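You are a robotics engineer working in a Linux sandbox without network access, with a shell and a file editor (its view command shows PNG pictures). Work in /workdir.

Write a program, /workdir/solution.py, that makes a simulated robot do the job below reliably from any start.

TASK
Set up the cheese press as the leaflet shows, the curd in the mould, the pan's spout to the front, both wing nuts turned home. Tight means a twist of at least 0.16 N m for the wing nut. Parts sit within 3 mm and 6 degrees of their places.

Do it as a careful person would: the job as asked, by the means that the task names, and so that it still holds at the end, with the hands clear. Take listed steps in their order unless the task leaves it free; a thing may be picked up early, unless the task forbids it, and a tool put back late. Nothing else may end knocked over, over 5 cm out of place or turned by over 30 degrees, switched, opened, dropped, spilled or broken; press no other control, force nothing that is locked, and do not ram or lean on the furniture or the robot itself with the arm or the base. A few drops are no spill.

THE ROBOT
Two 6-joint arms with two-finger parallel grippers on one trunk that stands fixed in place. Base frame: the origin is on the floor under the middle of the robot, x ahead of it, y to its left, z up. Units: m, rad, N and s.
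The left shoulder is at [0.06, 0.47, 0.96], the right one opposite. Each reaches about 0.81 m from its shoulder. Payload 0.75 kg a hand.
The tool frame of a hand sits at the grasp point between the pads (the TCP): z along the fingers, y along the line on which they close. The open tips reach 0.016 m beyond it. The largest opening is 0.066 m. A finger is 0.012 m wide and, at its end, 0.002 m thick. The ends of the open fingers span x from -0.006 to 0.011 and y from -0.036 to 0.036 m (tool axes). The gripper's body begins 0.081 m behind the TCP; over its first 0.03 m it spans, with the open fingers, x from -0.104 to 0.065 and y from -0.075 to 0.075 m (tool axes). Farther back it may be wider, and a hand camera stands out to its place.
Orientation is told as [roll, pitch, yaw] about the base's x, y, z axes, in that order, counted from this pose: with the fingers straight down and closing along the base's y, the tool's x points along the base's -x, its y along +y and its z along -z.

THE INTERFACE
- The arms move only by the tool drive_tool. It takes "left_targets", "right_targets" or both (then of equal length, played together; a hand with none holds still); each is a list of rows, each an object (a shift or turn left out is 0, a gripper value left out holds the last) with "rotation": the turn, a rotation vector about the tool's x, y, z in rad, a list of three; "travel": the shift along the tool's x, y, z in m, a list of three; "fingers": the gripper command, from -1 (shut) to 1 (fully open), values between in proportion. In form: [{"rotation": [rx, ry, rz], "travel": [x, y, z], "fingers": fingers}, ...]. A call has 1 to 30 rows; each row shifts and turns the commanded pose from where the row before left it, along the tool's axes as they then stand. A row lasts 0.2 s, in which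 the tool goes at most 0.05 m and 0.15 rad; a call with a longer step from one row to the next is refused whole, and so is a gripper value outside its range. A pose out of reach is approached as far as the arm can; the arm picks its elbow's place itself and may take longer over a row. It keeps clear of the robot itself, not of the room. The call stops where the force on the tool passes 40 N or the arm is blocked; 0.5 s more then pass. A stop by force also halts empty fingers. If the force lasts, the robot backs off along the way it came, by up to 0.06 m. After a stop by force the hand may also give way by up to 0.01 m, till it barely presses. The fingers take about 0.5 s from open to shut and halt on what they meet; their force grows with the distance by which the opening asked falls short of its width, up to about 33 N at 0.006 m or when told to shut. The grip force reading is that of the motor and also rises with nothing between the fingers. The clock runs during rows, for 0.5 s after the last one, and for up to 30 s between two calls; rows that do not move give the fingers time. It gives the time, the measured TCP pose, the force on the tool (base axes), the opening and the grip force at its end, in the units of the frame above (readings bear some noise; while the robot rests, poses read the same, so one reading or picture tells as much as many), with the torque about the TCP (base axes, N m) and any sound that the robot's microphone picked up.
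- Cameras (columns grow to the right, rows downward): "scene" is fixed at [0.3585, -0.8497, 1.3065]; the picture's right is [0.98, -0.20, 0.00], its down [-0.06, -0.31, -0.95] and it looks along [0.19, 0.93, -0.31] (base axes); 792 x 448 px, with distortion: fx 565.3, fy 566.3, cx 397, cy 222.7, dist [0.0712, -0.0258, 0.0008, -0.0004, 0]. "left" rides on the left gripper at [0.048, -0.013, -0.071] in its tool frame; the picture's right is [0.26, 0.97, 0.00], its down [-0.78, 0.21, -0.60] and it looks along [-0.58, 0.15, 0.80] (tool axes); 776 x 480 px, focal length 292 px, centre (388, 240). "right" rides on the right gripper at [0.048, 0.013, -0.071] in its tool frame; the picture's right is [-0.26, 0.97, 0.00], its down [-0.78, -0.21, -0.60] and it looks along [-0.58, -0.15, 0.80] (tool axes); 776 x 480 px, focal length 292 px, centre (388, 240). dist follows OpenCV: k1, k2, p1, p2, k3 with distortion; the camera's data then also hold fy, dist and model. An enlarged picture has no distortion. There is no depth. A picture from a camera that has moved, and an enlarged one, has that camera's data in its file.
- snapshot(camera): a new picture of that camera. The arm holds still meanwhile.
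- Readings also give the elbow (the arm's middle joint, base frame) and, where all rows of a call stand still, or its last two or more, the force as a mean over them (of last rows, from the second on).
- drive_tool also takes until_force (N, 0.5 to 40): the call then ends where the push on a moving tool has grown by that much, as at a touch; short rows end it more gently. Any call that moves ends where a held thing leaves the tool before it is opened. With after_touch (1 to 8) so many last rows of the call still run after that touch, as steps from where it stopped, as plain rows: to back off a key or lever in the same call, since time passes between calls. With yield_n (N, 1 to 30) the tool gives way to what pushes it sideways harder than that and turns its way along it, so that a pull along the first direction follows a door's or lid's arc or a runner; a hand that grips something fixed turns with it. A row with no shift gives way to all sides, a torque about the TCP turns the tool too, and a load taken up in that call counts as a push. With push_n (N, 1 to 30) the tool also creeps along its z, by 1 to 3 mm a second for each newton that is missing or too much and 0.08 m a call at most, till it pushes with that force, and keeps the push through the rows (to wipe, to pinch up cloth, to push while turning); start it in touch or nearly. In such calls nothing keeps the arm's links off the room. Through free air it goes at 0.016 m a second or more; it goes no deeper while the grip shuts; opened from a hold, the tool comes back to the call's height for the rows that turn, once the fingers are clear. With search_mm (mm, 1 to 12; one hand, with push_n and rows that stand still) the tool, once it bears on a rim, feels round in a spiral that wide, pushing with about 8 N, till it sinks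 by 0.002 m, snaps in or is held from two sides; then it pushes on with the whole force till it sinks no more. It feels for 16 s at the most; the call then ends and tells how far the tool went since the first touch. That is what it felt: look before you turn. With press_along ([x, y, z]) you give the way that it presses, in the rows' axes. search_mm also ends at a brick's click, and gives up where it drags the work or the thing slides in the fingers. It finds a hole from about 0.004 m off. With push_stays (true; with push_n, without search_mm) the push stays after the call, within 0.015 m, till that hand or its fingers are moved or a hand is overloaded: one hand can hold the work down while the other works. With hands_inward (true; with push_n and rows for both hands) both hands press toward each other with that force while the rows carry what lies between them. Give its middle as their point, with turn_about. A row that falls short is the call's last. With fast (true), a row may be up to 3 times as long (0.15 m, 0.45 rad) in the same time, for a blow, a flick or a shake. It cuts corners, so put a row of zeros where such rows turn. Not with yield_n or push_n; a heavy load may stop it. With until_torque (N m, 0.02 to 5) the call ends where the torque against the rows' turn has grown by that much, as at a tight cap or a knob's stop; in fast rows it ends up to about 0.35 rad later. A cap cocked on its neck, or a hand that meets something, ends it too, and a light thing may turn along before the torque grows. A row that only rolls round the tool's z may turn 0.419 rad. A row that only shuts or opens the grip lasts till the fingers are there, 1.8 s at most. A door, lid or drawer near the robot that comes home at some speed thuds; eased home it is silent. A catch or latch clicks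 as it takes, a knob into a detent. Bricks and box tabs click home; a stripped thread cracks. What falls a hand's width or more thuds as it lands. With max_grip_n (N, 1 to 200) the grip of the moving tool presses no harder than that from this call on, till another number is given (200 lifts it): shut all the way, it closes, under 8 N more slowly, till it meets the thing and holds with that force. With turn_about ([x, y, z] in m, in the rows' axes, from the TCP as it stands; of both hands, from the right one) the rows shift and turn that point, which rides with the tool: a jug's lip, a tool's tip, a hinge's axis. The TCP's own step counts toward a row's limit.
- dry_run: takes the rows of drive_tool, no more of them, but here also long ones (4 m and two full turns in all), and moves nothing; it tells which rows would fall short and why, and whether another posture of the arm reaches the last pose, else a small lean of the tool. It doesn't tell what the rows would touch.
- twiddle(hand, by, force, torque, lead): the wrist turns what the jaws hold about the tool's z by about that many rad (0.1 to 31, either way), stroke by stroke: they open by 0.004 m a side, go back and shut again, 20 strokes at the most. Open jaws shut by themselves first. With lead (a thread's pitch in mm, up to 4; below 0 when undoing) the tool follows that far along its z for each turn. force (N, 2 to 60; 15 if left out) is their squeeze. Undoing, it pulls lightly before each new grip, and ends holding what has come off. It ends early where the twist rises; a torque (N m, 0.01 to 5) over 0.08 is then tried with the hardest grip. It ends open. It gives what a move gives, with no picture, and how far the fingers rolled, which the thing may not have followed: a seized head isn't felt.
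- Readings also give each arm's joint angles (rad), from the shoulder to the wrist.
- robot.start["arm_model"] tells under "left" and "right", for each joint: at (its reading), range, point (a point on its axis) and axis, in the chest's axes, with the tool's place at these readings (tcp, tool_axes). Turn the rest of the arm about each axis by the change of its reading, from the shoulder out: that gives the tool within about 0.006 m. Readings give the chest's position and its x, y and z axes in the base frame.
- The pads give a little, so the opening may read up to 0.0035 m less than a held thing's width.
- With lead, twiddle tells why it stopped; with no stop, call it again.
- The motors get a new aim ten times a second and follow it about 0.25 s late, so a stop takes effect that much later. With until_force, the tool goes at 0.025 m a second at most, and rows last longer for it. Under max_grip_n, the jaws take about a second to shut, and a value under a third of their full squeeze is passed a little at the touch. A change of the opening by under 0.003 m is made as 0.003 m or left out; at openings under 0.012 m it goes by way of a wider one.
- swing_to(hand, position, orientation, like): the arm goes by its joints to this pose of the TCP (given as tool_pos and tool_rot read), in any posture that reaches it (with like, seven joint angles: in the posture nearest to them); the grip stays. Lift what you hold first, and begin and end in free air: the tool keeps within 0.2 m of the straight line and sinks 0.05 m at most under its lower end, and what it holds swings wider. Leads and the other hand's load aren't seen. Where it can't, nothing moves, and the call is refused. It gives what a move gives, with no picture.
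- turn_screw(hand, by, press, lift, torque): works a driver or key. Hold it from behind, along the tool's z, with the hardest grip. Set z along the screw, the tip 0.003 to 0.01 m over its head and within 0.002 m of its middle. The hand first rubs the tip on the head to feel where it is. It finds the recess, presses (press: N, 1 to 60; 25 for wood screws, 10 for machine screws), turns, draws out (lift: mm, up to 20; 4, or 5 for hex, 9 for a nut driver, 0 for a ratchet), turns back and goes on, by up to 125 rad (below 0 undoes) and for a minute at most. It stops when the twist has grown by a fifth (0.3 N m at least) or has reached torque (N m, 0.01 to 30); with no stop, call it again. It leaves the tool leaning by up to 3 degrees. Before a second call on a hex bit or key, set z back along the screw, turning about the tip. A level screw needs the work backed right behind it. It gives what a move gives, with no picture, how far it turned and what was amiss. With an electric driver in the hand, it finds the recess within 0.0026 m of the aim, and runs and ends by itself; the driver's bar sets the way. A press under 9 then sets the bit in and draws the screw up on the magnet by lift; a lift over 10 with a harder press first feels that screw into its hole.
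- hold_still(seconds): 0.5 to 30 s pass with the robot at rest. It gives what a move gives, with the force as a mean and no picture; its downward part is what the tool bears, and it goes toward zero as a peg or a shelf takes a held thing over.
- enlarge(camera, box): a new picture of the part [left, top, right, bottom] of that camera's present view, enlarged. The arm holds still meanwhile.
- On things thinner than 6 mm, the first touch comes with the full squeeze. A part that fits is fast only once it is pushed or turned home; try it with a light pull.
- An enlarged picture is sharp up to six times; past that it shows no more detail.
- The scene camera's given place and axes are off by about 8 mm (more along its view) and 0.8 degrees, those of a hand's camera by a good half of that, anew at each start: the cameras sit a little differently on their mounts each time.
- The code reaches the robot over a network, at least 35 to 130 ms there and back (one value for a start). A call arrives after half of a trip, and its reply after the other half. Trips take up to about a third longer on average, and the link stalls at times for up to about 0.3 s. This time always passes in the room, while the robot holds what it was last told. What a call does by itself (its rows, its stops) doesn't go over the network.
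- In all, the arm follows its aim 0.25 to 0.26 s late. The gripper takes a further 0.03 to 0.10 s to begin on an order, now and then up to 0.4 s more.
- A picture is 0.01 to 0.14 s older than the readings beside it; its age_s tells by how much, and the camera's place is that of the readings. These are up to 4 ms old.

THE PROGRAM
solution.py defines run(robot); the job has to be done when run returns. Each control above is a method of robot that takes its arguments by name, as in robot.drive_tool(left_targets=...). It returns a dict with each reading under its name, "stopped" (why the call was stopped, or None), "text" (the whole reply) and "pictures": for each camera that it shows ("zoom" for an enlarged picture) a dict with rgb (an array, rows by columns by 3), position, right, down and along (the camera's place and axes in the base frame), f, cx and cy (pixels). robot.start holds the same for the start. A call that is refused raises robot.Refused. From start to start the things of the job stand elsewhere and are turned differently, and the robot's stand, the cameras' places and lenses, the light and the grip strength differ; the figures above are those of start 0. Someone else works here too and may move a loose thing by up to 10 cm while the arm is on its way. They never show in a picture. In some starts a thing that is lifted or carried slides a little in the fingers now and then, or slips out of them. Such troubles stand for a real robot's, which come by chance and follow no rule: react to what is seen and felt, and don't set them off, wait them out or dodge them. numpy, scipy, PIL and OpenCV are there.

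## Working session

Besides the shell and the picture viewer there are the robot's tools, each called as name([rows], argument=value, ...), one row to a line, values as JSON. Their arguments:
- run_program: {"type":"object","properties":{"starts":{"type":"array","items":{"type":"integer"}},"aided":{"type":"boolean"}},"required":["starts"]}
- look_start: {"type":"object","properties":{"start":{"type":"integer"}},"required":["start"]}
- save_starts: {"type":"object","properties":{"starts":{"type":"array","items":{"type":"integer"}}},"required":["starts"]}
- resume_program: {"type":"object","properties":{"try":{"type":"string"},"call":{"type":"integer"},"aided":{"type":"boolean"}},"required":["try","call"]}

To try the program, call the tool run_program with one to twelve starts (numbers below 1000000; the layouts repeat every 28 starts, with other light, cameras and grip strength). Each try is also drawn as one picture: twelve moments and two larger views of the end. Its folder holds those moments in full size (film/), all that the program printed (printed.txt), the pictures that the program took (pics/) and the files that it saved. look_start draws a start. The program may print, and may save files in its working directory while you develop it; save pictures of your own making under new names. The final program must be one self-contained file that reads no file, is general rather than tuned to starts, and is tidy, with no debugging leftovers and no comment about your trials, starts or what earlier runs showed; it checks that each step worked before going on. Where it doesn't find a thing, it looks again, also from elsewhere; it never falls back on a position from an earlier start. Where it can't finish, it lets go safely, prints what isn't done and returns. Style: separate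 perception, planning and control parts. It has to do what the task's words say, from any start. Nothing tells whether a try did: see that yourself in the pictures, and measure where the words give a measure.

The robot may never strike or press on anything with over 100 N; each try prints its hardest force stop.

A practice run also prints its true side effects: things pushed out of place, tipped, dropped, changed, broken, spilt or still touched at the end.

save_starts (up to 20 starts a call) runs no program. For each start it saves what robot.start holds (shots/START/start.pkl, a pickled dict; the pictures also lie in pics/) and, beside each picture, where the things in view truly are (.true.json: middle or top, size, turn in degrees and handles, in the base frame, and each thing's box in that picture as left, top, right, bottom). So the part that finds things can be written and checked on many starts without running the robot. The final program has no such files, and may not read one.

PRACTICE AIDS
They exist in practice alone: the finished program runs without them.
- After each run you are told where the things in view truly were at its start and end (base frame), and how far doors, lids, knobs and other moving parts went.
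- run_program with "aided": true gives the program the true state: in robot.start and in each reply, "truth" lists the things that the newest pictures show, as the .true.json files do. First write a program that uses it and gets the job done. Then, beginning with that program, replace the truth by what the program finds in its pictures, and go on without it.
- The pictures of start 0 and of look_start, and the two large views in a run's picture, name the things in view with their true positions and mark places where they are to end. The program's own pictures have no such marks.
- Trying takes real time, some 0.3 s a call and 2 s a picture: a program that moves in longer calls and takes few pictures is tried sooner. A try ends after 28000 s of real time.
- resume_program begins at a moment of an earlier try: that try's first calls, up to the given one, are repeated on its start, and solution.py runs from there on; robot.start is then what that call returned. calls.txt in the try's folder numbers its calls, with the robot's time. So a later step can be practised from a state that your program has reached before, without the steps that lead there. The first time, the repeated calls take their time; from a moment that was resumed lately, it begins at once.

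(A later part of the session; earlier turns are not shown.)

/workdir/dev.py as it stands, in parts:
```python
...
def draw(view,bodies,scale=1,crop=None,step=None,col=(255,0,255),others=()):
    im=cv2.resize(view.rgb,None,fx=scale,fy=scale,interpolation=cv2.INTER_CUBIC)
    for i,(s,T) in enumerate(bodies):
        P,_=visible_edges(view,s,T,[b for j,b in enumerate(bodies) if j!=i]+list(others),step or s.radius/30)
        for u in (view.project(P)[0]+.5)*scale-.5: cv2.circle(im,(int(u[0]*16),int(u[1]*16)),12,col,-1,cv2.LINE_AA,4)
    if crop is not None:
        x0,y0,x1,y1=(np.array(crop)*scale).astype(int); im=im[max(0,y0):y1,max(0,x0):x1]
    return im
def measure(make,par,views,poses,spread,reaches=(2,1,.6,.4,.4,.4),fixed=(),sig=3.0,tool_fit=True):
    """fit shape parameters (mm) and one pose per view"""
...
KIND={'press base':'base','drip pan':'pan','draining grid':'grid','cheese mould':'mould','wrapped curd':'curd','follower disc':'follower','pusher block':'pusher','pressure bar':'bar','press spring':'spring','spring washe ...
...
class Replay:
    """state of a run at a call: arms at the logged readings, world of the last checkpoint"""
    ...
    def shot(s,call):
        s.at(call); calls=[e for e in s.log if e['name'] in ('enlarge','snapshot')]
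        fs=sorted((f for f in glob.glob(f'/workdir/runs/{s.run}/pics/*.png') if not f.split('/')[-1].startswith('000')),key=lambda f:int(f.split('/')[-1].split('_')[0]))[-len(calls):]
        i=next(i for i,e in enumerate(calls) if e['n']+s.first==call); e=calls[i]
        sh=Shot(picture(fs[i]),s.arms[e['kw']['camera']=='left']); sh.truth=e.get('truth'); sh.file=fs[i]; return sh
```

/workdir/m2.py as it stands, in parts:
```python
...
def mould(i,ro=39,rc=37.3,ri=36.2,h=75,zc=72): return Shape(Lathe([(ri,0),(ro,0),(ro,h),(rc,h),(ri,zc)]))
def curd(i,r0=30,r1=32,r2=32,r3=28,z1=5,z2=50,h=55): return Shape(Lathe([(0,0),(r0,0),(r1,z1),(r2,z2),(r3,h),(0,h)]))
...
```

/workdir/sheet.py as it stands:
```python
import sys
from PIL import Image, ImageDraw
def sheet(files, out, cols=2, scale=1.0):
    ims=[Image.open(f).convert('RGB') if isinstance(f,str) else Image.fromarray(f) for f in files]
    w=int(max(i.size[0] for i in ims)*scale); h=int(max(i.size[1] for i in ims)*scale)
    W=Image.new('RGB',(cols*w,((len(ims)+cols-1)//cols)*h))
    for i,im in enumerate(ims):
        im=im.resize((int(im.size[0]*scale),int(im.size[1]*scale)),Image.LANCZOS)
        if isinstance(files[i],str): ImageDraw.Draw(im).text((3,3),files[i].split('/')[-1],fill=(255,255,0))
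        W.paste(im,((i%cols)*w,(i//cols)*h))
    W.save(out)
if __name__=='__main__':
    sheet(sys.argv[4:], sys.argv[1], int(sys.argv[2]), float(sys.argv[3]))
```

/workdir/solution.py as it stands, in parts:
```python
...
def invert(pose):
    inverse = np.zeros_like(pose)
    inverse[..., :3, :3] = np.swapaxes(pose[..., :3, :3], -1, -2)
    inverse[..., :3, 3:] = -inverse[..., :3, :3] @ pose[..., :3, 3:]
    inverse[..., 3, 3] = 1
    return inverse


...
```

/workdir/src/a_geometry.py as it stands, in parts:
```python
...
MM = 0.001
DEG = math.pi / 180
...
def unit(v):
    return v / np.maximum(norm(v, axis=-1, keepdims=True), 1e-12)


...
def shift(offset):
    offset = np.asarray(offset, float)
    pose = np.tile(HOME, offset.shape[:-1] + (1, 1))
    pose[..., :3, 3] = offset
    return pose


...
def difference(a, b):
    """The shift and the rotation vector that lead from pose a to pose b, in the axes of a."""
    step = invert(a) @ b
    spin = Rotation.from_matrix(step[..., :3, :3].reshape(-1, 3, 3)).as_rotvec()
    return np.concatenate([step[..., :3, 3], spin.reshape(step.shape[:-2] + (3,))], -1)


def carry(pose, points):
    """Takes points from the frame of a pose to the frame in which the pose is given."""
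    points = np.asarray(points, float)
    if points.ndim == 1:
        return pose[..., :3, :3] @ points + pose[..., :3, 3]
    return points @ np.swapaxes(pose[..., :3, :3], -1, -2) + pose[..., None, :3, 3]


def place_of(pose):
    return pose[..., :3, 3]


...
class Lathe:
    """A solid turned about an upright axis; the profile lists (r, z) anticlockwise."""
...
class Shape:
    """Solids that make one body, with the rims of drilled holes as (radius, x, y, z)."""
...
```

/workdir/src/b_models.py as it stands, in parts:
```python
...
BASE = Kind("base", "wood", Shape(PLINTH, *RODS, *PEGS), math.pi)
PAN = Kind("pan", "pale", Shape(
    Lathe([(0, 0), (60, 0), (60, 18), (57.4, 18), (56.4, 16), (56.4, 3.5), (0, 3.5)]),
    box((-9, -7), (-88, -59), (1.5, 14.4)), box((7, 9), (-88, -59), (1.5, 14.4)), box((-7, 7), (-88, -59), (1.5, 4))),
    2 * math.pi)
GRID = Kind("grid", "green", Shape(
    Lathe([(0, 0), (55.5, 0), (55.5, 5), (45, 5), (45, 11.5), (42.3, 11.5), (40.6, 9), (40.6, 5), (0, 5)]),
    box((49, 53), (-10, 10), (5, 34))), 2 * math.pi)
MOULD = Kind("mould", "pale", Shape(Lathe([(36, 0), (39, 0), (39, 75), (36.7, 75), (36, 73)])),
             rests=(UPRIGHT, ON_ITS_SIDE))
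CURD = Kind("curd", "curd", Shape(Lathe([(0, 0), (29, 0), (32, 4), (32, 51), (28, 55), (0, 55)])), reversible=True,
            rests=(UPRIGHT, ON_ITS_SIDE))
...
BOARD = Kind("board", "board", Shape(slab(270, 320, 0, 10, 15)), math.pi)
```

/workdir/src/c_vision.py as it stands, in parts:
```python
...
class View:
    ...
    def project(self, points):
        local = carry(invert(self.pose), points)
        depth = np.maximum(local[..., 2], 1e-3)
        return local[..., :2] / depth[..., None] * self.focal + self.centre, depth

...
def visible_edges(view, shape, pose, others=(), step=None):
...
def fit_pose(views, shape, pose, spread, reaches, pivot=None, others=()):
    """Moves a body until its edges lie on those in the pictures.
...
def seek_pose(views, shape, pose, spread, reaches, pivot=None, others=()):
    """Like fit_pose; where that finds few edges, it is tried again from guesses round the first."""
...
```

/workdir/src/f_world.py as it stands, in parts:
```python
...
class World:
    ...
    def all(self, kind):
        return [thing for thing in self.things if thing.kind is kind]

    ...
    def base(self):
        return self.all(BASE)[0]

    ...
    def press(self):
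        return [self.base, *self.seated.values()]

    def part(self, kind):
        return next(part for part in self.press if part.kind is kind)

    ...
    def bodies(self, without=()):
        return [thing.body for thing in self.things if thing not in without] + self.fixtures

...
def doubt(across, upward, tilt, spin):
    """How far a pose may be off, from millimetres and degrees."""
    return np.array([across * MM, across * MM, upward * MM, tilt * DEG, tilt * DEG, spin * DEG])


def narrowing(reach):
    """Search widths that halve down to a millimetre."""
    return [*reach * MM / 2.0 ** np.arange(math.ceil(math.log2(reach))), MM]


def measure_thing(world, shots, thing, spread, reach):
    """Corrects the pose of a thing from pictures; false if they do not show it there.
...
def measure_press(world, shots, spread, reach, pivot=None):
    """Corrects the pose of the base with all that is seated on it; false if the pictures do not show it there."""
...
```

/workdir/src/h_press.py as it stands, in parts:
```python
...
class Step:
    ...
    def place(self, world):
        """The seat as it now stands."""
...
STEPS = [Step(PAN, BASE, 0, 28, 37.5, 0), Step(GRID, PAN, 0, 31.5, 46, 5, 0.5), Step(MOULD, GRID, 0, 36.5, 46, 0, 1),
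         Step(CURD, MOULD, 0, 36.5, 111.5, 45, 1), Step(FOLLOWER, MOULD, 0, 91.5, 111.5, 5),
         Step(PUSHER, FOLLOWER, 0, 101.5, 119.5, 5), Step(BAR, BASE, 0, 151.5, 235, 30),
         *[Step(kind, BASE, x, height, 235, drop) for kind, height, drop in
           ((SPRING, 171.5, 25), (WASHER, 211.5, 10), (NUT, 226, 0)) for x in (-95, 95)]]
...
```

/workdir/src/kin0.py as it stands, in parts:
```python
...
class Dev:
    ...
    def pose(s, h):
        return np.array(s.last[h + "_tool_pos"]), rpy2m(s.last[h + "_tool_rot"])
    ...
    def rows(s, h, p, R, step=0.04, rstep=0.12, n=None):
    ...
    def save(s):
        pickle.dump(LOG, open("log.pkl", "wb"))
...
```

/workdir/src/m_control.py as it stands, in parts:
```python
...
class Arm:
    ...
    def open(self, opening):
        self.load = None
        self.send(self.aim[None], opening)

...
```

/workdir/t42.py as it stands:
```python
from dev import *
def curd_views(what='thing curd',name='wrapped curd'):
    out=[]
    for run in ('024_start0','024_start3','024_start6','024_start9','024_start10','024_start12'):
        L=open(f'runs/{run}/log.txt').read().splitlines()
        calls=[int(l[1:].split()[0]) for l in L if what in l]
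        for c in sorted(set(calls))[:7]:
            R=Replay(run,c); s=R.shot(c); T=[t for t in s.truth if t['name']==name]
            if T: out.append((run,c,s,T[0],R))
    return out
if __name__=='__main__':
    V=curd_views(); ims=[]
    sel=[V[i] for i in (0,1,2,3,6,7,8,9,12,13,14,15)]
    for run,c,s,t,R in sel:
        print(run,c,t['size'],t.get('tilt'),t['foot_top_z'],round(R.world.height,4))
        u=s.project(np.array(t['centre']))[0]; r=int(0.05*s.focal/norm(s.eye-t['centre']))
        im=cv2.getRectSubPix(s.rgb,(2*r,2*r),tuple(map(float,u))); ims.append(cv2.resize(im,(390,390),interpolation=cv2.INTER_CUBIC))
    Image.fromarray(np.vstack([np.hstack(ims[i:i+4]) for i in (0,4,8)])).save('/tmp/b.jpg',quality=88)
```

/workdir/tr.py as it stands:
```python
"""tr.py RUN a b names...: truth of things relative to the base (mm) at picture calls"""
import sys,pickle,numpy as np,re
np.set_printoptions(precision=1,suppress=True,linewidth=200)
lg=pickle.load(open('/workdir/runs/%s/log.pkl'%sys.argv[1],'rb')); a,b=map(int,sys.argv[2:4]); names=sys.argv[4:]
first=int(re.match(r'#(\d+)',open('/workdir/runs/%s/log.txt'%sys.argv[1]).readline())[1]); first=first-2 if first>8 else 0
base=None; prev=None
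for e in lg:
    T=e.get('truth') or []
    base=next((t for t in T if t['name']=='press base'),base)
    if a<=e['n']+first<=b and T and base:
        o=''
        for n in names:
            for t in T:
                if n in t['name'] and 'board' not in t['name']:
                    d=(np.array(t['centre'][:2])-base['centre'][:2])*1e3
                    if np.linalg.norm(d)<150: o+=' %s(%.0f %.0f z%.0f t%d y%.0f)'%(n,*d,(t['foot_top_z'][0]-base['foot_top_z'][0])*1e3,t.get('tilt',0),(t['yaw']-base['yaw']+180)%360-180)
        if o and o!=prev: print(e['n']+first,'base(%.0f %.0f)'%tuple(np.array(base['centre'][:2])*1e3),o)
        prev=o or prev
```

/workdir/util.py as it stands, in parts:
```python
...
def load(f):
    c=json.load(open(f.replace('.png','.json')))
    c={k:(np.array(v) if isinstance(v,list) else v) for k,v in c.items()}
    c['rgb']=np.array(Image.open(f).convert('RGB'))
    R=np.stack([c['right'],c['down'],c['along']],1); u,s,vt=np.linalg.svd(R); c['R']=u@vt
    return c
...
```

View /tmp/b.jpg

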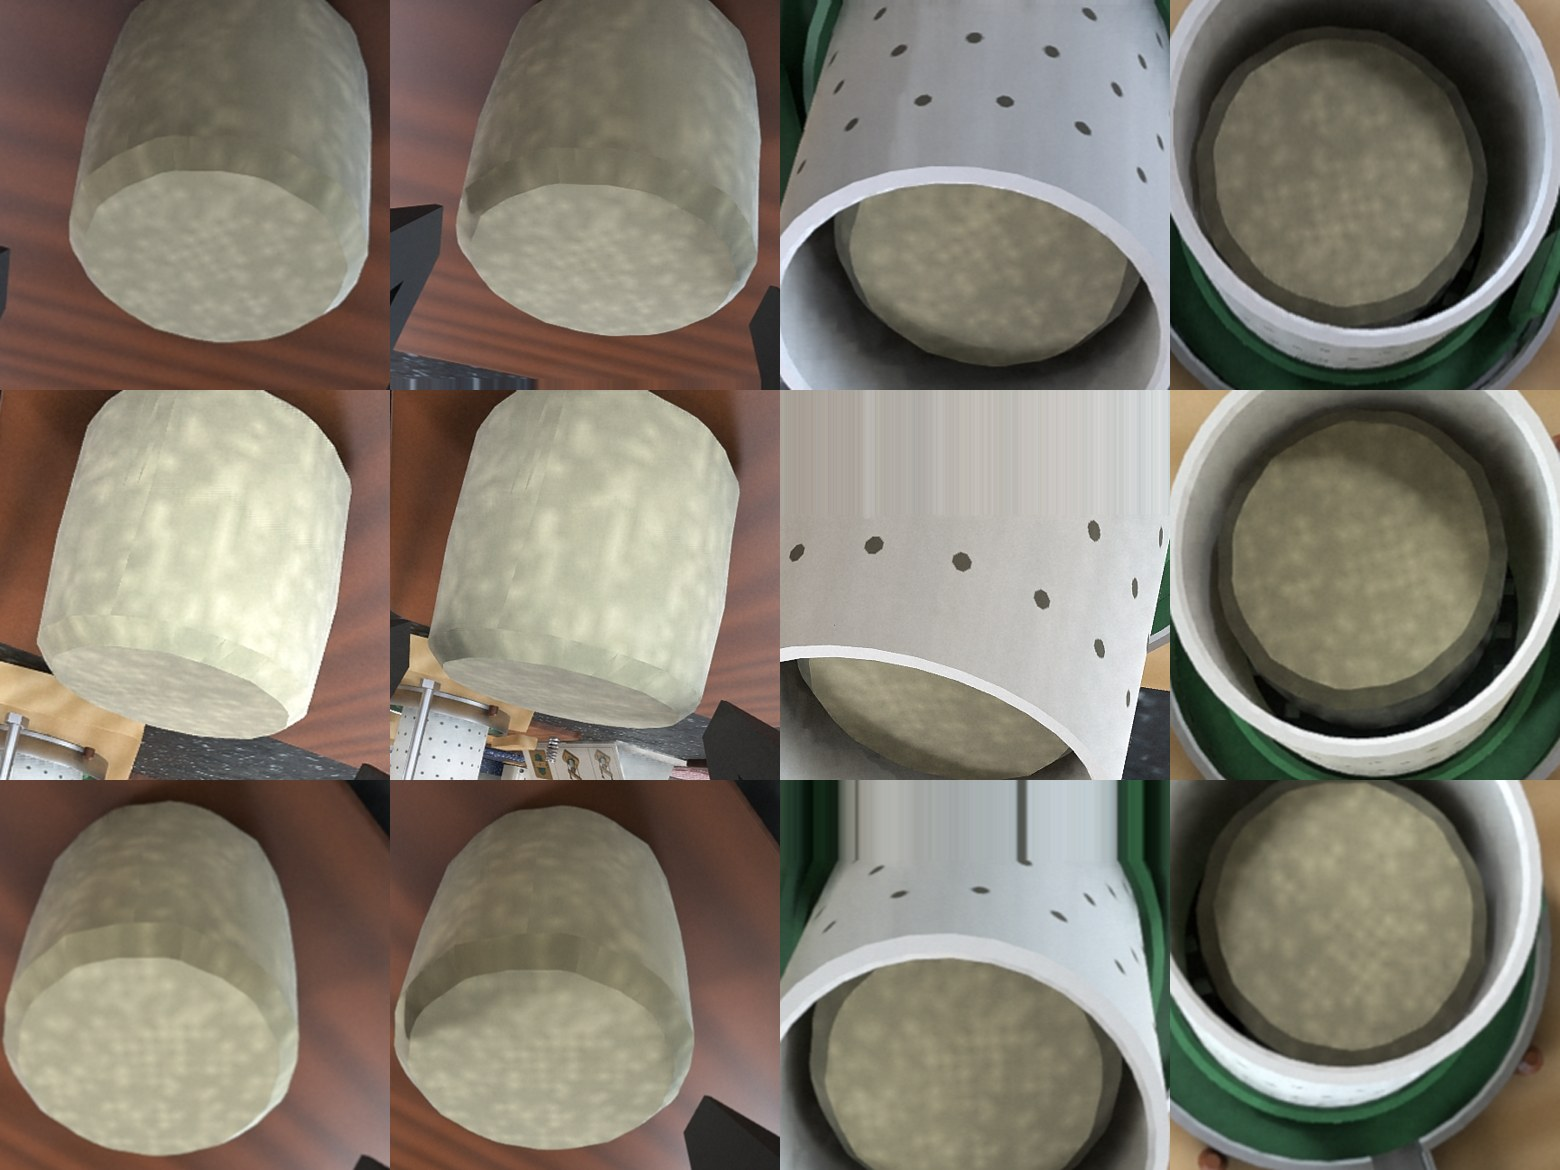

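```bash
cd /workdir && cat > t43.py <<'E'
from t42 import *
V=curd_views()
free=[v for v in V if v[3]['foot_top_z'][0]<0.93 and not v[3].get('tilt')]
print(len(free))
def make(i=0,r=32,rt=28,c=5,rb=29,cb=4): return Shape(Lathe([(0,0),(rb,0),(r,cb),(r,55-c),(rt,55),(0,55)]))
views=[v[2] for v in free]; poses=[]
for v in free:
    P=shift([*v[3]['centre'][:2],v[3]['foot_top_z'][0]]); P,s=fit_pose([v[2]],CURD.shape,P,doubt(3,1,.1,0),narrowing(6)); poses.append(P)
for p0 in (dict(r=32,rt=28,c=5,rb=29,cb=4),dict(r=31.5,rt=27,c=6,rb=28,cb=5),dict(r=32.5,rt=28.5,c=6,rb=28,cb=5)):
    par,ps=measure(make,p0,views,poses,np.r_[3e-3,3e-3,1e-3,.002,.002,1e-6],reaches=(2,1.5,1,1,.6,.6,.6))
    print([ (place_of(p)-[*v[3]['centre'][:2],v[3]['foot_top_z'][0]])[2].round(4) for p,v in zip(ps,free)])
E
python3 t43.py
```

```text
14
r=32.11(0.10) rt=27.91(0.09) c=4.27(0.04) rb=28.08(0.32) cb=3.99(0.17) support 0.32
[np.float64(-0.0022), np.float64(-0.002), np.float64(-0.0005), np.float64(-0.0002), np.float64(0.0014), np.float64(0.0008), np.float64(-0.0014), np.float64(-0.001), np.float64(-0.0016), np.float64(-0.0013), np.float64(-0.0015), np.float64(-0.0013), np.float64(-0.0011), np.float64(-0.0009)]
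r=32.07(0.10) rt=27.88(0.09) c=4.26(0.04) rb=27.98(0.32) cb=4.03(0.17) support 0.32
[np.float64(-0.0021), np.float64(-0.0019), np.float64(-0.0004), np.float64(-0.0002), np.float64(0.0015), np.float64(0.0008), np.float64(-0.002), np.float64(-0.0009), np.float64(-0.0015), np.float64(-0.0012), np.float64(-0.0013), np.float64(-0.0013), np.float64(-0.001), np.float64(-0.0008)]
r=32.14(0.10) rt=27.92(0.09) c=4.28(0.04) rb=28.17(0.30) cb=3.96(0.17) support 0.32
[np.float64(-0.0023), np.float64(-0.002), np.float64(-0.0005), np.float64(-0.0002), np.float64(0.0013), np.float64(0.0008), np.float64(-0.0007), np.float64(-0.0011), np.float64(-0.0017), np.float64(-0.0013), np.float64(-0.0015), np.float64(-0.0014), np.float64(-0.0012), np.float64(-0.0009)]
```

```bash
cd /workdir && cat > t44.py <<'E'
from t42 import *
ims=[]
for run in ('024_start0','024_start3','024_start6','024_start9','024_start10','024_start12'):
    L=open(f'runs/{run}/log.txt').read().splitlines()
    calls=[int(l[1:].split()[0]) for l,m in zip(L,L[1:]) if 'thing curd' in l and 'thing mould' in m]
    for c in calls[:3]:
        R=Replay(run,c); s=R.shot(c); W=R.world; T={t['name']:t for t in s.truth}
        step=STEPS[3]; curd=W.all(CURD)[0]; curd.pose=step.place(W); W.seated[step]=curd; mould=W.part(MOULD)
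        measure_press(W,[s],doubt(2,.7,0,1),6); b0=place_of(W.base.pose).copy()
        whole=Shape(BASE.shape); P,sup=fit_pose([s],BASE.shape,W.base.pose,doubt(2,.7,0,1),narrowing(4),None,W.bodies([W.base,*W.all(BOARD)]))
        measure_thing(W,[s],curd,doubt(2,0,0,0),5); measure_thing(W,[s],mould,doubt(1,0,0,0),3)
        tr=lambda n:np.array(T[n]['centre'][:2])*1e3
        c_,m_,b_=[place_of(p)[:2]*1e3 for p in (curd.pose,mould.pose,W.base.pose)]; b2=place_of(P)[:2]*1e3
        print(run,c,'true c-m',tr('wrapped curd')-tr('cheese mould'),'err',(c_-m_-tr('wrapped curd')+tr('cheese mould')).round(1),'| true m-b',tr('cheese mould')-tr('press base'),'err',(m_-b_-tr('cheese mould')+tr('press base')).round(1),(m_-b2-tr('cheese mould')+tr('press base')).round(1),'%.2f'%sup,'dz %.1f'%((P[2,3]-T['press base']['foot_top_z'][0])*1e3), 'view',unit(s.eye-curd.centre))
        ims.append(draw(s,[p.body for p in W.press],step=0.002))
Image.fromarray(np.vstack([np.hstack([ims[i],ims[i+3]]) for i in (0,6)])).save('/tmp/b.jpg',quality=88)
E
python3 t44.py
```

```text
024_start0 171 true c-m [-3.  3.] err [0.4 1.1] | true m-b [1. 1.] err [-0.8 -0.8] [-0.8 -0.7] 0.76 dz -0.4 view [-0.21 -0.01  0.98]
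024_start0 187 true c-m [-1.  1.] err [-1.9 -0.7] | true m-b [1. 0.] err [0.6 0.9] [0.7 1. ] 0.76 dz -0.5 view [-0.21 -0.    0.98]
024_start0 202 true c-m [-2.  1.] err [0.  0.2] | true m-b [1. 0.] err [-0.8  0.2] [-0.9  0.2] 0.76 dz -0.3 view [-0.22  0.    0.98]
024_start3 166 true c-m [3. 3.] err [2.5 0.2] | true m-b [ 2. -1.] err [-2.7  1.4] [-2.6  1.2] 0.72 dz -1.1 view [-0.2  -0.11  0.97]
024_start3 181 true c-m [2. 1.] err [-1.3 -1.4] | true m-b [ 1. -1.] err [-1.7  1.4] [-1.8  0.8] 0.70 dz -1.1 view [-0.19 -0.11  0.98]
024_start3 198 true c-m [2. 2.] err [-0.6 -2.2] | true m-b [ 0. -3.] err [-0.  3.] [-0.   2.4] 0.71 dz -1.0 view [-0.19 -0.1   0.98]
024_start6 194 true c-m [-3.  3.] err [ 2.9 -4. ] | true m-b [-2.  2.] err [ 2.1 -1. ] [ 2.  -0.9] 0.69 dz 2.1 view [-0.01  0.22  0.98]
024_start6 211 true c-m [-1.  1.] err [-0.9  0.5] | true m-b [0. 1.] err [ 0.1 -0. ] [0.2 0.2] 0.68 dz 2.1 view [-0.    0.21  0.98]
024_start6 226 true c-m [-2.  2.] err [1.4 0.9] | true m-b [2. 2.] err [-1.9 -1. ] [-1.9 -0.9] 0.69 dz 2.0 view [-0.    0.2   0.98]
024_start9 223 true c-m [-3.  2.] err [ 4.2 -4.2] | true m-b [-3.  2.] err [1.5 0.4] [1.5 0.4] 0.69 dz 1.6 view [-0.01  0.22  0.98]
024_start9 240 true c-m [-1.  2.] err [-0.6  1.7] | true m-b [-2.  2.] err [ 0.8 -1.3] [ 1.  -1.2] 0.69 dz 1.5 view [0.   0.2  0.98]
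024_start9 256 true c-m [-1.  2.] err [-0.4 -0.9] | true m-b [-1.  1.] err [0.5 0.6] [0.5 0.7] 0.69 dz 1.4 view [0.01 0.21 0.98]
024_start10 247 true c-m [-2.  2.] err [0.5 0.8] | true m-b [ 1. -1.] err [-0.2 -0.2] [-0.2 -0.3] 0.76 dz -0.3 view [-0.21 -0.01  0.98]
024_start10 262 true c-m [0. 2.] err [-0.6 -0.9] | true m-b [-1. -1.] err [0.8 1. ] [0.7 0.9] 0.73 dz -0.2 view [ 0.01 -0.03  1.  ]
024_start10 281 true c-m [-1.  2.] err [ 0.  -1.1] | true m-b [-2. -1.] err [0.8 0.8] [0.7 0.9] 0.73 dz -0.4 view [ 0.02 -0.03  1.  ]
```

View /tmp/b.jpg

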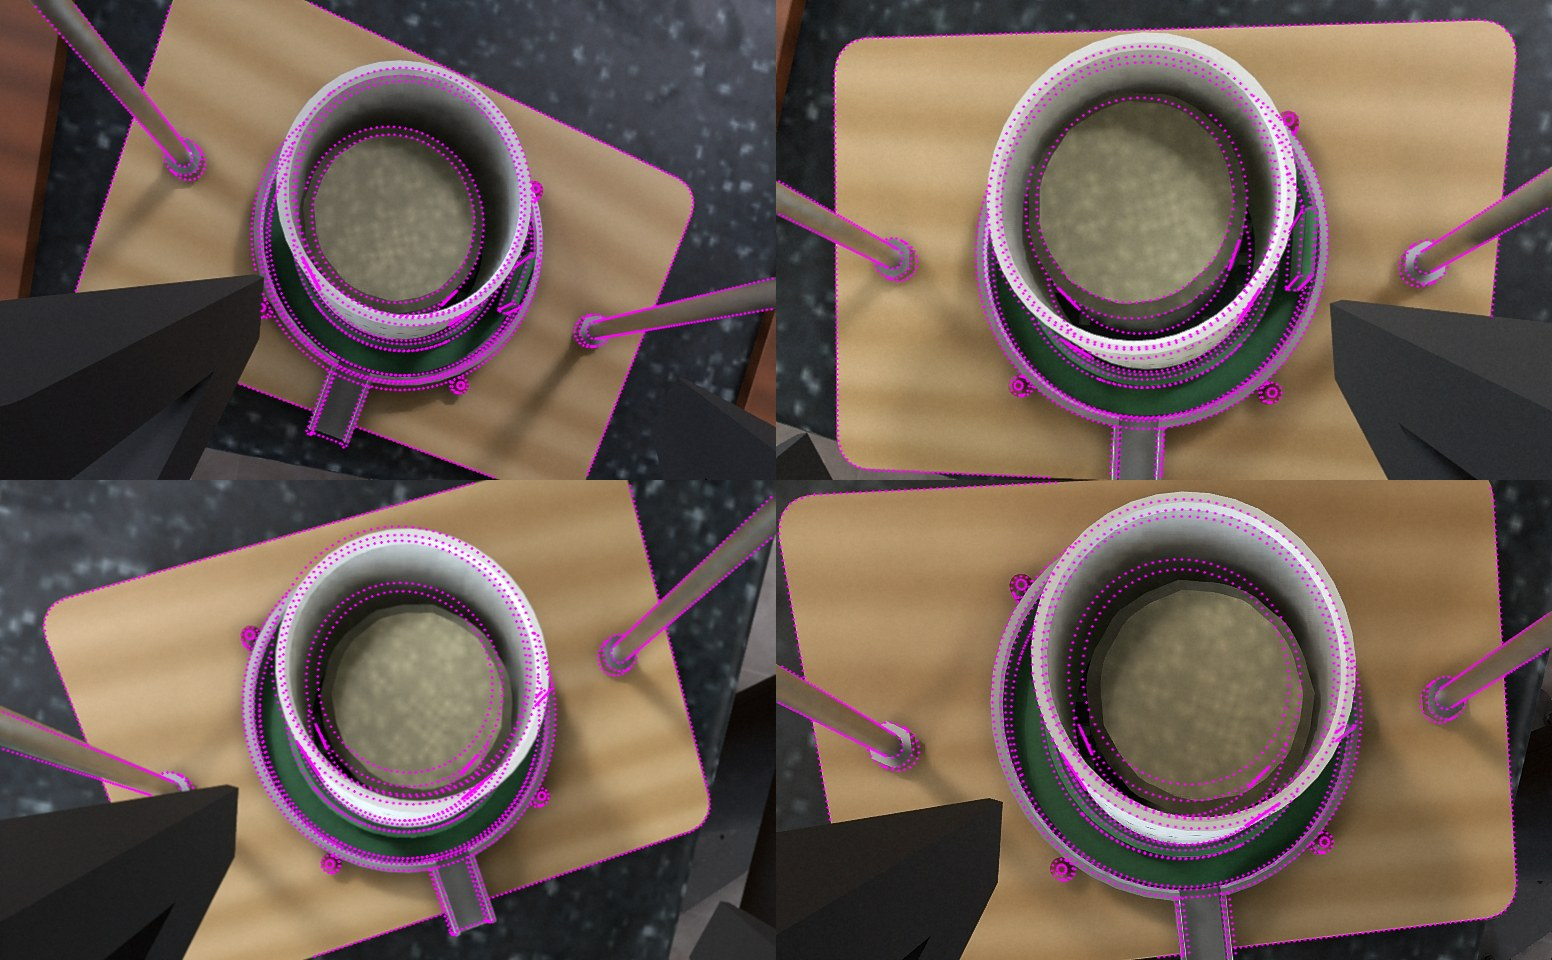

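```bash
cd /workdir && python3 - <<'E'
s=open('t44.py').read()
s=s.replace("measure_thing(W,[s],curd,doubt(2,0,0,0),5); measure_thing(W,[s],mould,doubt(1,0,0,0),3)","""sups=[]
        for p in (mould,curd):
            oth=W.bodies([p,*W.all(BOARD)]); p.pose,su=seek_pose([s],*p.body,doubt(2.5,0,0,0),narrowing(7),None,oth); sups.append(round(su,2))""").replace("'view',unit(s.eye-curd.centre)","np.array(sups)")
open('t44.py','w').write(s)
E
python3 t44.py
```

```text
024_start0 171 true c-m [-3.  3.] err [-0.7 -1.5] | true m-b [1. 1.] err [0.2 1.9] [0.3 2. ] 0.76 dz -0.4 [0.29 0.43]
024_start0 187 true c-m [-1.  1.] err [-1.9 -0.6] | true m-b [1. 0.] err [0.6 0.9] [0.8 0.9] 0.76 dz -0.5 [0.32 0.43]
024_start0 202 true c-m [-2.  1.] err [-1.1 -0.9] | true m-b [1. 0.] err [0.4 1.3] [0.3 1.4] 0.76 dz -0.3 [0.3  0.42]
024_start3 166 true c-m [3. 3.] err [ 1.3 -0.1] | true m-b [ 2. -1.] err [-1.5  1.8] [-1.4  1.6] 0.72 dz -1.1 [0.24 0.37]
024_start3 181 true c-m [2. 1.] err [1.5 0.6] | true m-b [ 1. -1.] err [-0.8  0.4] [-0.9 -0.1] 0.70 dz -1.1 [0.28 0.31]
024_start3 198 true c-m [2. 2.] err [-0.4 -1.9] | true m-b [ 0. -3.] err [-0.1  2.6] [-0.1  2. ] 0.71 dz -1.0 [0.24 0.31]
024_start6 194 true c-m [-3.  3.] err [-1.4 -0.2] | true m-b [-2.  2.] err [0.7 0.2] [0.6 0.3] 0.69 dz 2.1 [0.24 0.38]
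024_start6 211 true c-m [-1.  1.] err [-1.   0.5] | true m-b [0. 1.] err [ 0.2 -0. ] [0.3 0.2] 0.68 dz 2.1 [0.25 0.38]
024_start6 226 true c-m [-2.  2.] err [-0.9  0.1] | true m-b [2. 2.] err [ 0.5 -0.1] [ 0.6 -0. ] 0.69 dz 2.0 [0.26 0.36]
024_start9 223 true c-m [-3.  2.] err [-0.9 -0.5] | true m-b [-3.  2.] err [1.1 0.7] [1.1 0.8] 0.69 dz 1.6 [0.26 0.37]
024_start9 240 true c-m [-1.  2.] err [-1.1 -0.7] | true m-b [-2.  2.] err [1.2 1. ] [1.4 1.1] 0.69 dz 1.5 [0.29 0.37]
024_start9 256 true c-m [-1.  2.] err [-0.7 -0.9] | true m-b [-1.  1.] err [0.8 0.5] [0.8 0.7] 0.69 dz 1.4 [0.3  0.38]
024_start10 247 true c-m [-2.  2.] err [1.  0.5] | true m-b [ 1. -1.] err [-0.7  0.1] [-0.8  0. ] 0.76 dz -0.3 [0.31 0.41]
024_start10 262 true c-m [0. 2.] err [-0.6 -0.8] | true m-b [-1. -1.] err [0.9 0.9] [0.7 0.8] 0.73 dz -0.2 [0.36 0.41]
024_start10 281 true c-m [-1.  2.] err [ 0.5 -2. ] | true m-b [-2. -1.] err [0.5 0.9] [0.3 0.9] 0.73 dz -0.4 [0.36 0.45]
```

```bash
cd /workdir && sed -i 's/ims.append(draw(s,\[p.body for p in W.press\],step=0.002))/u=s.project(mould.centre+0.03*Z)[0]; u=u.clip(160,[616,320]); ims.append(draw(s,[mould.body,curd.body],1.6,np.r_[u-160,u+160].round(),step=0.004)[:510,:510])/; s/^Image.fromarray.*/Image.fromarray(np.hstack([ims[i] for i in (0,5,10)])).save("\/tmp\/b.jpg",quality=88)/' t44.py && python3 t44.py >/dev/null; python3 tr.py 024_start3 160 200 pan grid mould curd
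```

```text
160 base(386 -12)  pan(-13 -4 z28 t0 y0) grid(2 -1 z32 t0 y0) mould(2 -1 z37 t0 y19) curd(0 2 z66 t9 y60)
161 base(386 -12)  pan(-13 -4 z28 t0 y0) grid(1 -1 z32 t0 y0) mould(2 -1 z37 t0 y19) curd(5 2 z37 t0 y61)
174 base(386 -12)  pan(-13 -4 z28 t0 y0) grid(1 -1 z32 t0 y0) mould(1 -1 z37 t0 y21) curd(4 0 z37 t0 y61)
175 base(386 -12)  pan(-13 -5 z28 t0 y0) grid(0 -2 z32 t0 y0) mould(-1 -4 z37 t1 y20) curd(3 -1 z37 t0 y60)
176 base(386 -12)  pan(-13 -5 z28 t0 y0) grid(0 -2 z32 t0 y0) mould(1 -1 z37 t0 y21) curd(3 -1 z37 t0 y61)
177 base(386 -12)  pan(-13 -5 z28 t0 y0) grid(0 -2 z32 t0 y0) mould(1 -1 z37 t0 y21) curd(3 0 z37 t0 y61)
189 base(386 -12)  pan(-13 -5 z28 t0 y0) grid(0 -2 z32 t0 y0) mould(0 -3 z37 t0 y18) curd(3 -1 z37 t0 y61)
190 base(386 -12)  pan(-13 -5 z28 t0 y0) grid(0 -2 z32 t0 y0) mould(-2 -4 z37 t2 y19) curd(2 -1 z37 t0 y61)
191 base(386 -12)  pan(-13 -5 z28 t0 y0) grid(0 -2 z32 t0 y0) mould(0 -3 z37 t2 y18) curd(2 -1 z37 t0 y61)
194 base(386 -12)  pan(-13 -5 z28 t0 y0) grid(0 -2 z32 t0 y0) mould(0 -3 z37 t0 y18) curd(2 -1 z37 t0 y61)
```

View /tmp/b.jpg

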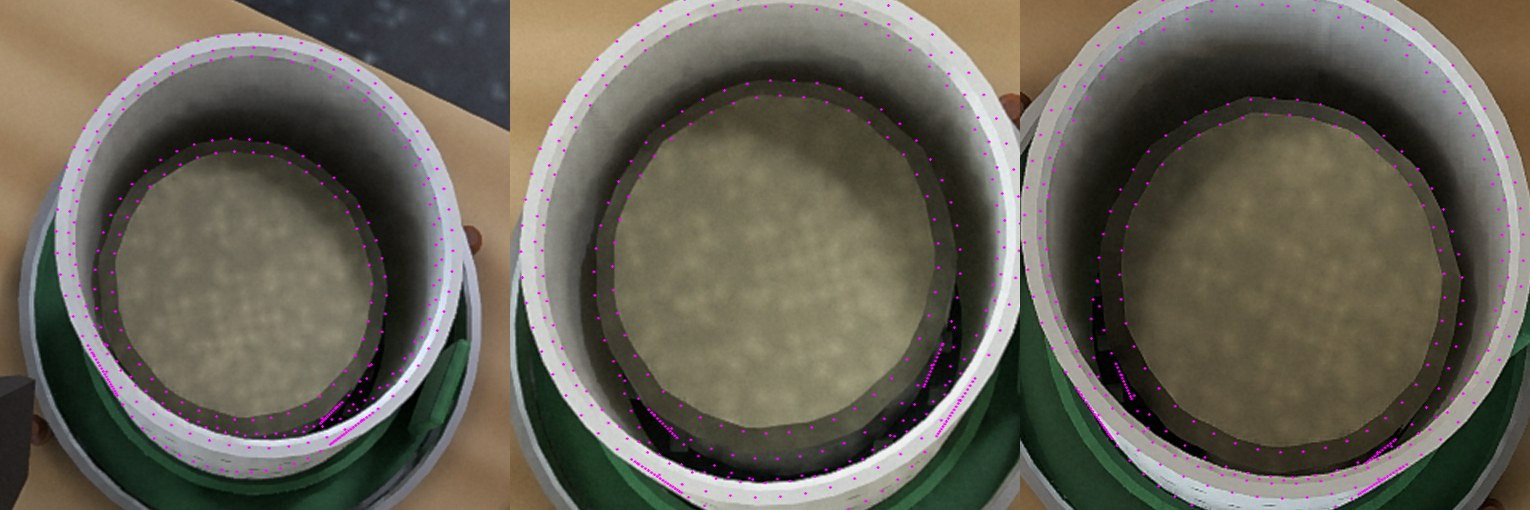

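```bash
cd /workdir && cat > t43.py <<'E'
from t42 import *
V=curd_views('thing mould','cheese mould'); print(V[0][3])
free=[v for v in V if v[3]['foot_top_z'][0]<0.93 and not v[3].get('tilt')]
print(len(free),len(V))
def make(i=0,r=39,rt=36.7,c=2,ri=36,h=75): return Shape(Lathe([(ri,0),(r,0),(r,h),(rt,h),(ri,h-c)]))
for sel in (free,[v for v in V if v not in free]):
  views=[v[2] for v in sel]; poses=[]
  for v in sel:
    W=v[4].world; v[2].blockers+= [b.body for b in W.press if b.kind is not MOULD] if sel is not free else []
    P=shift([*v[3]['centre'][:2],v[3]['foot_top_z'][0]]); P,s=fit_pose([v[2]],MOULD.shape,P,doubt(3,1,.1,0),narrowing(6)); poses.append(P)
  for p0 in (dict(r=39,rt=36.7,c=2,ri=36,h=75),dict(r=40,rt=38,c=2,ri=36.5,h=75)):
    par,ps=measure(make,p0,views,poses,np.r_[3e-3,3e-3,1e-3,.002,.002,1e-6],reaches=(2,1.5,1,1,.6,.6,.6),fixed=['h'])
    print(np.array([ (place_of(p)-[*v[3]['centre'][:2],v[3]['foot_top_z'][0]])[2]*1e3 for p,v in zip(ps,sel)]).round(1))
E
python3 t43.py
```

```text
{'name': 'cheese mould', 'centre': [0.458, 0.374, 0.962], 'size': [0.078, 0.078, 0.075], 'yaw': 139.0, 'tilt': 0, 'foot_top_z': [0.925, 1.0]}
11 35
r=40.52(0.04) rt=37.76(0.04) c=1.37(0.03) ri=36.88(0.04) support 0.39
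[-1.8 -1.7 -0.6 -0.3  2.4  1.4  0.3 -2.6 -2.6 -1.5 -1.3]
r=40.54(0.04) rt=40.51(0.04) c=1.13(0.03) ri=36.86(0.04) support 0.43
[-2.  -1.8 -0.6 -0.3 -0.2  1.2 -0.3 -2.8 -2.7 -1.7 -1.5]
r=40.03(0.04) rt=37.62(0.04) c=1.26(0.03) ri=36.41(0.04) support 0.38
[-1.1 -0.8 -0.2 -1.   0.   0.3  0.3  0.5  0.4 -1.1  1.9  2.6 -0.1  0.3  0.9 -0.2 -2.4 -0.4  1.7 -0.1 -0.5  0.  -0.  -0.2]
r=39.91(0.04) rt=39.89(0.04) c=1.21(0.03) ri=36.29(0.04) support 0.43
[-1.3 -0.3  0.5 -1.   0.7  0.5  0.1  0.1  0.6 -0.5  2.3 -1.9 -5.1 -1.4  0.9 -1.1 -1.7  2.3  1.7  0.2 -0.1  0.6  0.3  0.4]
```

```bash
cd /workdir && cat > t43.py <<'E'
from t42 import *
V=curd_views('thing mould','cheese mould')
free=[v for v in V if v[3]['foot_top_z'][0]<0.93 and not v[3].get('tilt')]
def make(i=0,r0=39,r=39,rt=36.7,c=2,ri=36,h=75): return Shape(Lathe([(36,0),(r0,0),(r,h),(rt,h),(ri,h-c)]))
sel=free
views=[v[2] for v in sel]; poses=[]
for v in sel:
    P=shift([*v[3]['centre'][:2],v[3]['foot_top_z'][0]]); P,s=fit_pose([v[2]],MOULD.shape,P,doubt(3,1,.1,0),narrowing(6)); poses.append(P)
par,ps=measure(make,dict(r0=39,r=40,rt=37.5,c=1.3,ri=36.3,h=75),views,poses,np.r_[3e-3,3e-3,1e-3,.002,.002,1e-6],reaches=(2,1.5,1,1,.6,.6,.6))
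Image.fromarray(np.hstack([draw(views[i],[(make(**par),ps[i])],1,step=0.005) for i in (0,4)])).save('/tmp/b.jpg',quality=88)
E
python3 t43.py
```

```text
r0=39.58(0.08) r=39.43(0.07) rt=37.11(0.07) c=1.15(0.03) ri=35.83(0.06) h=73.18(0.08) support 0.41
```

View /tmp/b.jpg

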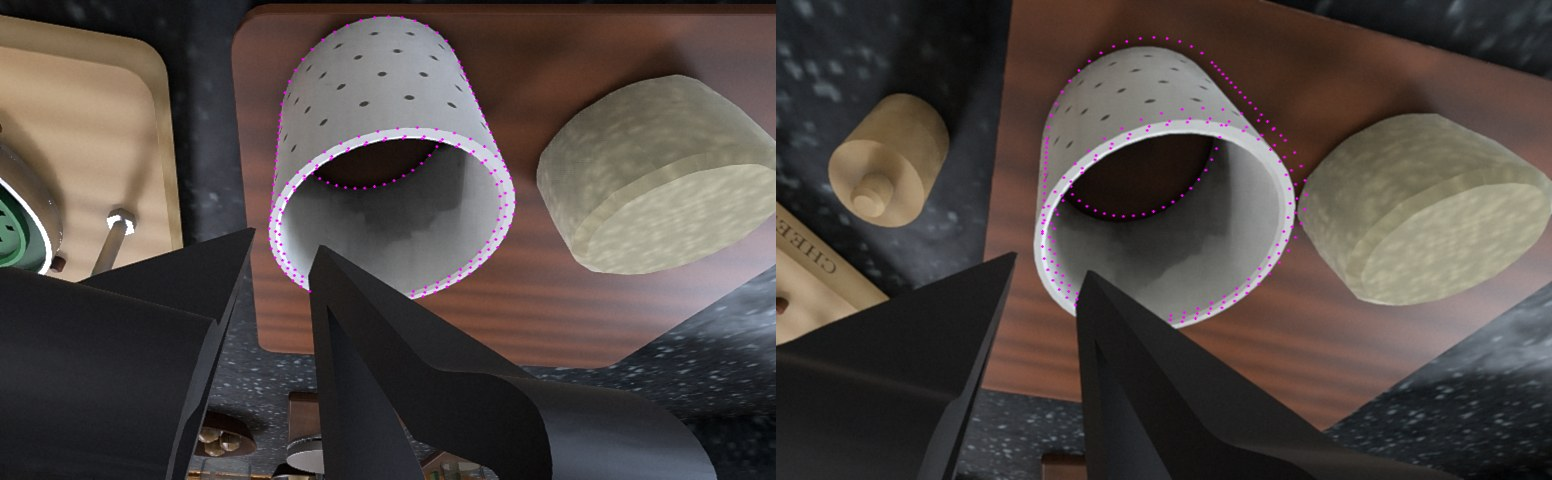

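```bash
cd /workdir && cat > t43.py <<'E'
from t42 import *
def make(i=0,r0=39,r=39,rt=36.7,c=2,ri=36,h=75): return Shape(Lathe([(36,0),(r0,0),(r,h),(rt,h),(ri,h-c)]))
views=[];poses=[]
for run in ('024_start0','024_start3','024_start6','024_start9','024_start10'):
    L=open(f'runs/{run}/log.txt').read().splitlines()
    calls=[int(l[1:].split()[0]) for l,m in zip(L,L[1:]) if 'thing curd' in l and 'thing mould' in m]
    for c in calls[:3]:
        R=Replay(run,c); s=R.shot(c); W=R.world; T={t['name']:t for t in s.truth}
        step=STEPS[3]; curd=W.all(CURD)[0]; curd.pose=step.place(W); W.seated[step]=curd; mould=W.part(MOULD)
        P,sup=fit_pose([s],BASE.shape,W.base.pose,doubt(3,3,1,1),narrowing(8),None,W.bodies([W.base,*W.all(BOARD)]))
        print('%.2f'%sup,difference(W.base.pose,P)*np.r_[[1e3]*3,[1/DEG]*3])
        s.pose=W.base.pose@invert(P)@s.pose
        off=np.array(T['cheese mould']['centre'][:2])-T['press base']['centre'][:2]
        s.blockers+=[p.body for p in W.press if p is not mould]
        views.append(s); poses.append(shift([*off,0.0365])@W.base.pose)
for p0 in (dict(r0=39,r=39,rt=36.7,c=2,ri=36,h=75),dict(r0=39,r=40,rt=37.5,c=1.3,ri=36.3,h=75)):
    par,ps=measure(make,p0,views,poses,np.r_[1e-3,1e-3,1e-5,1e-5,1e-5,1e-6],reaches=(2,1.5,1,1,.6,.6,.6),fixed=['h'])
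print(np.array([place_of(a)-place_of(b) for a,b in zip(ps,poses)]).T*1e3)
ims=[]
for i in (0,5,10):
    s=views[i]; u=s.project(carry(ps[i],0.075*Z))[0]; u=u.clip(165,[611,315]); ims.append(draw(s,[(make(**par),ps[i])],1.6,np.r_[u-165,u+165].round(),step=0.005)[:520,:520])
Image.fromarray(np.hstack(ims)).save('/tmp/b.jpg',quality=88)
E
python3 t43.py
```

```text
0.77 [-0.03 -0.01  0.48 -0.08 -0.05 -0.08]
0.77 [-0.19  0.24  0.34 -0.06 -0.09 -0.11]
0.77 [-0.21  0.32  0.51 -0.05 -0.09 -0.1 ]
0.74 [-0.99  0.25 -0.91  0.05 -0.19  0.04]
0.72 [-1.31  0.2  -0.96  0.06 -0.2   0.04]
0.72 [-0.66  0.19 -0.38  0.06 -0.18 -0.16]
0.74 [ 0.27 -0.22 -0.19 -0.13  0.37  0.23]
0.73 [ 0.47 -0.25 -0.27 -0.11  0.33  0.23]
0.74 [-0.16 -0.27 -0.3  -0.1   0.34  0.22]
0.70 [ 0.19 -0.41 -0.37  0.05 -0.22  0.05]
0.70 [ 0.16 -0.44 -0.51  0.04 -0.2   0.02]
0.70 [ 0.22 -0.27 -0.54  0.04 -0.24  0.03]
0.77 [-0.47 -0.25 -0.3   0.02  0.13  0.06]
0.75 [-0.97 -0.34 -0.23  0.08  0.23  0.03]
0.74 [-0.91 -0.45 -0.39  0.07  0.21  0.03]
r0=39.98(0.03) r=40.15(0.01) rt=36.26(0.01) c=0.49(0.05) ri=36.33(0.01) support 0.66
r0=40.10(0.03) r=40.14(0.01) rt=37.74(0.01) c=0.96(0.05) ri=36.41(0.01) support 0.58
[[-0.38 -0.18 -0.63 -0.12  0.29  0.2   0.08 -0.24  0.08  0.14  0.69 -0.07 -0.01  0.54  0.22]
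 [ 0.79 -0.13  0.39  0.76  0.32  0.91  0.56  0.08  0.23 -0.51 -0.16 -0.61 -0.68  0.24  0.23]
 [ 0.   -0.   -0.   -0.   -0.   -0.   -0.   -0.   -0.    0.01  0.    0.    0.   -0.   -0.  ]]
```

View /tmp/b.jpg

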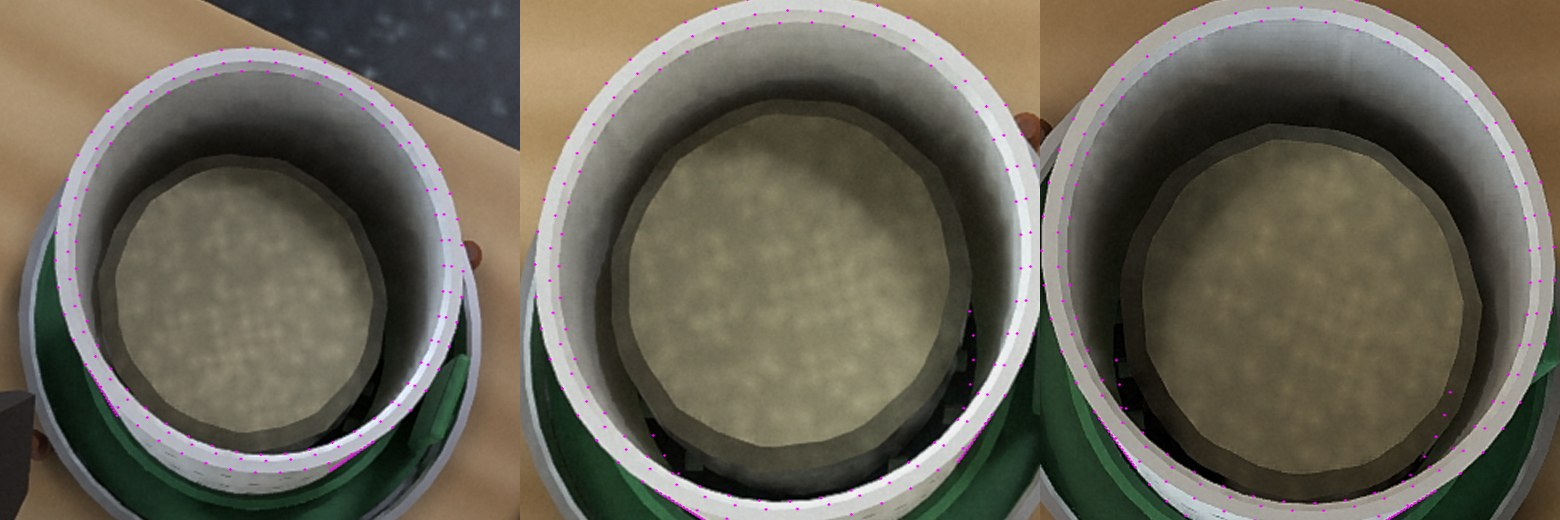

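```bash
cd /workdir && cat > t45.py <<'E'
from dev import *
import re
NAME={v:k for k,v in KIND.items()}
def seated_views(kind,runs,most=5,need=0.55):
    step=next(s for s in STEPS if s.kind is kind); views=[];poses=[]
    for run in runs:
        lg=pickle.load(open(f'runs/{run}/log.pkl','rb')); got=0; R=None; cks=sorted(int(f.split('_')[-1][:-4]) for f in glob.glob(f'runs/{run}/state_*.pkl'))
        for e in lg:
            if e['name'] not in('enlarge','snapshot') or got>=most or e['n']<cks[0]: continue
            T={t['name']:t for t in e.get('truth') or []}
            if NAME[kind.name] not in T or 'press base' not in T: continue
            t,b=T[NAME[kind.name]],T['press base']; off=np.array(t['centre'][:2])-b['centre'][:2]
            if abs(t['foot_top_z'][0]-b['foot_top_z'][0]-step.height*MM)>0.002 or norm(off)>0.02 or t.get('tilt'): continue
            R=Replay(run,e['n']); s=R.shot(e['n']); W=R.world
            if s.opening<0.05 and kind is not PAN: continue
            oth=[p.body for p in W.press[1:] if p.kind is not kind]
            pose=shift([*(off*(kind is not PAN)),0])@W.base.pose@step.seat
            P,sup=fit_pose([s],BASE.shape,W.base.pose,doubt(3,2,.5,1),narrowing(8),None,oth+[(kind.shape,pose)])
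            n=len(visible_edges(s,BASE.shape,P,oth)[0])
            if sup<need or n<100: continue
            s.pose=W.base.pose@invert(P)@s.pose; s.blockers=[(s.blockers[0][0],W.base.pose@invert(P)@s.tool)]+oth+[W.base.body]
            pose,su=fit_pose([s],kind.shape,pose,doubt(1.5,0,0,3),narrowing(4))
            print(run,e['n'],'%.2f %.2f'%(sup,su),end='; '); views.append(s); poses.append(pose); got+=1
    print(); return views,poses
def show(views,ps,shape,idx,f='/tmp/b.jpg'):
    ims=[]
    for i in idx:
        s=views[i]; c=carry(ps[i],shape.centre); u=s.project(c)[0]; r=min(238,int(shape.radius*s.focal/norm(s.eye-c))); u=u.clip(r,[776-r,480-r])
        ims.append(draw(s,[(shape,ps[i])],260/r,np.r_[u-r,u+r].round(),step=shape.radius/12)[:515,:515])
    return np.hstack(ims)
if __name__=='__main__':
    runs=['024_start0','024_start3','024_start6','024_start9','024_start10','024_start12']; rows=[]
    sp=np.r_[1e-3,1e-3,1e-5,1e-5,1e-5,.03]; re_=(1.5,1.5,1,1,.6,.6,.6)
    def pan(i=0,r=60,rt=57.4,ri=56.4,c=2,fl=3.5): return Shape(Lathe([(0, 0), (r, 0), (r, 18), (rt, 18), (ri, 18-c), (ri, fl), (0, fl)]),*PAN.shape.solids[1:])
    v,p=seated_views(PAN,runs,2); par,ps=measure(pan,dict(r=60,rt=57.4,ri=56.4,c=2,fl=3.5),v,p,sp,re_); rows.append(show(v,ps,pan(**par),(1,3,5)))
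    def grid(i=0,r=55.5,ro=45,rt=42.3,ri=40.6,h=11.5,c=2.5): return Shape(Lathe([(0, 0), (r, 0), (r, 5), (ro, 5), (ro, h), (rt, h), (ri, h-c), (ri, 5), (0, 5)]),GRID.shape.solids[1])
    v,p=seated_views(GRID,runs,1); par,ps=measure(grid,dict(r=55.5,ro=45,rt=42.3,ri=40.6,h=11.5,c=2.5),v,p,sp,re_); rows.append(show(v,ps,grid(**par),(0,1,2)))
    Image.fromarray(np.vstack(rows)).save('/tmp/b.jpg',quality=88)
E
python3 t45.py
```

```text
024_start0 55 0.67 0.38; 024_start0 58 0.74 0.65; 024_start3 59 0.64 0.30; 024_start3 62 0.60 0.42; 024_start6 102 0.55 0.50; 024_start6 105 0.67 0.67; 024_start9 74 0.58 0.42; 024_start9 77 0.69 0.73; 024_start10 89 0.57 0.38; 024_start10 92 0.61 0.43; 024_start12 143 0.65 0.35; 024_start12 147 0.72 0.55; 
r=60.03(0.01) rt=57.46(0.02) ri=56.36(0.02) c=0.99(0.03) fl=4.09(0.04) support 0.51
024_start0 85 0.75 0.65; 024_start3 111 0.70 0.51; 024_start6 134 0.70 0.56; 024_start9 105 0.73 0.56; 024_start10 120 0.73 0.69; 
r=55.64(0.02) ro=45.13(0.02) rt=42.82(0.03) ri=40.84(0.02) h=10.90(0.11) c=2.29(0.12) support 0.65
```

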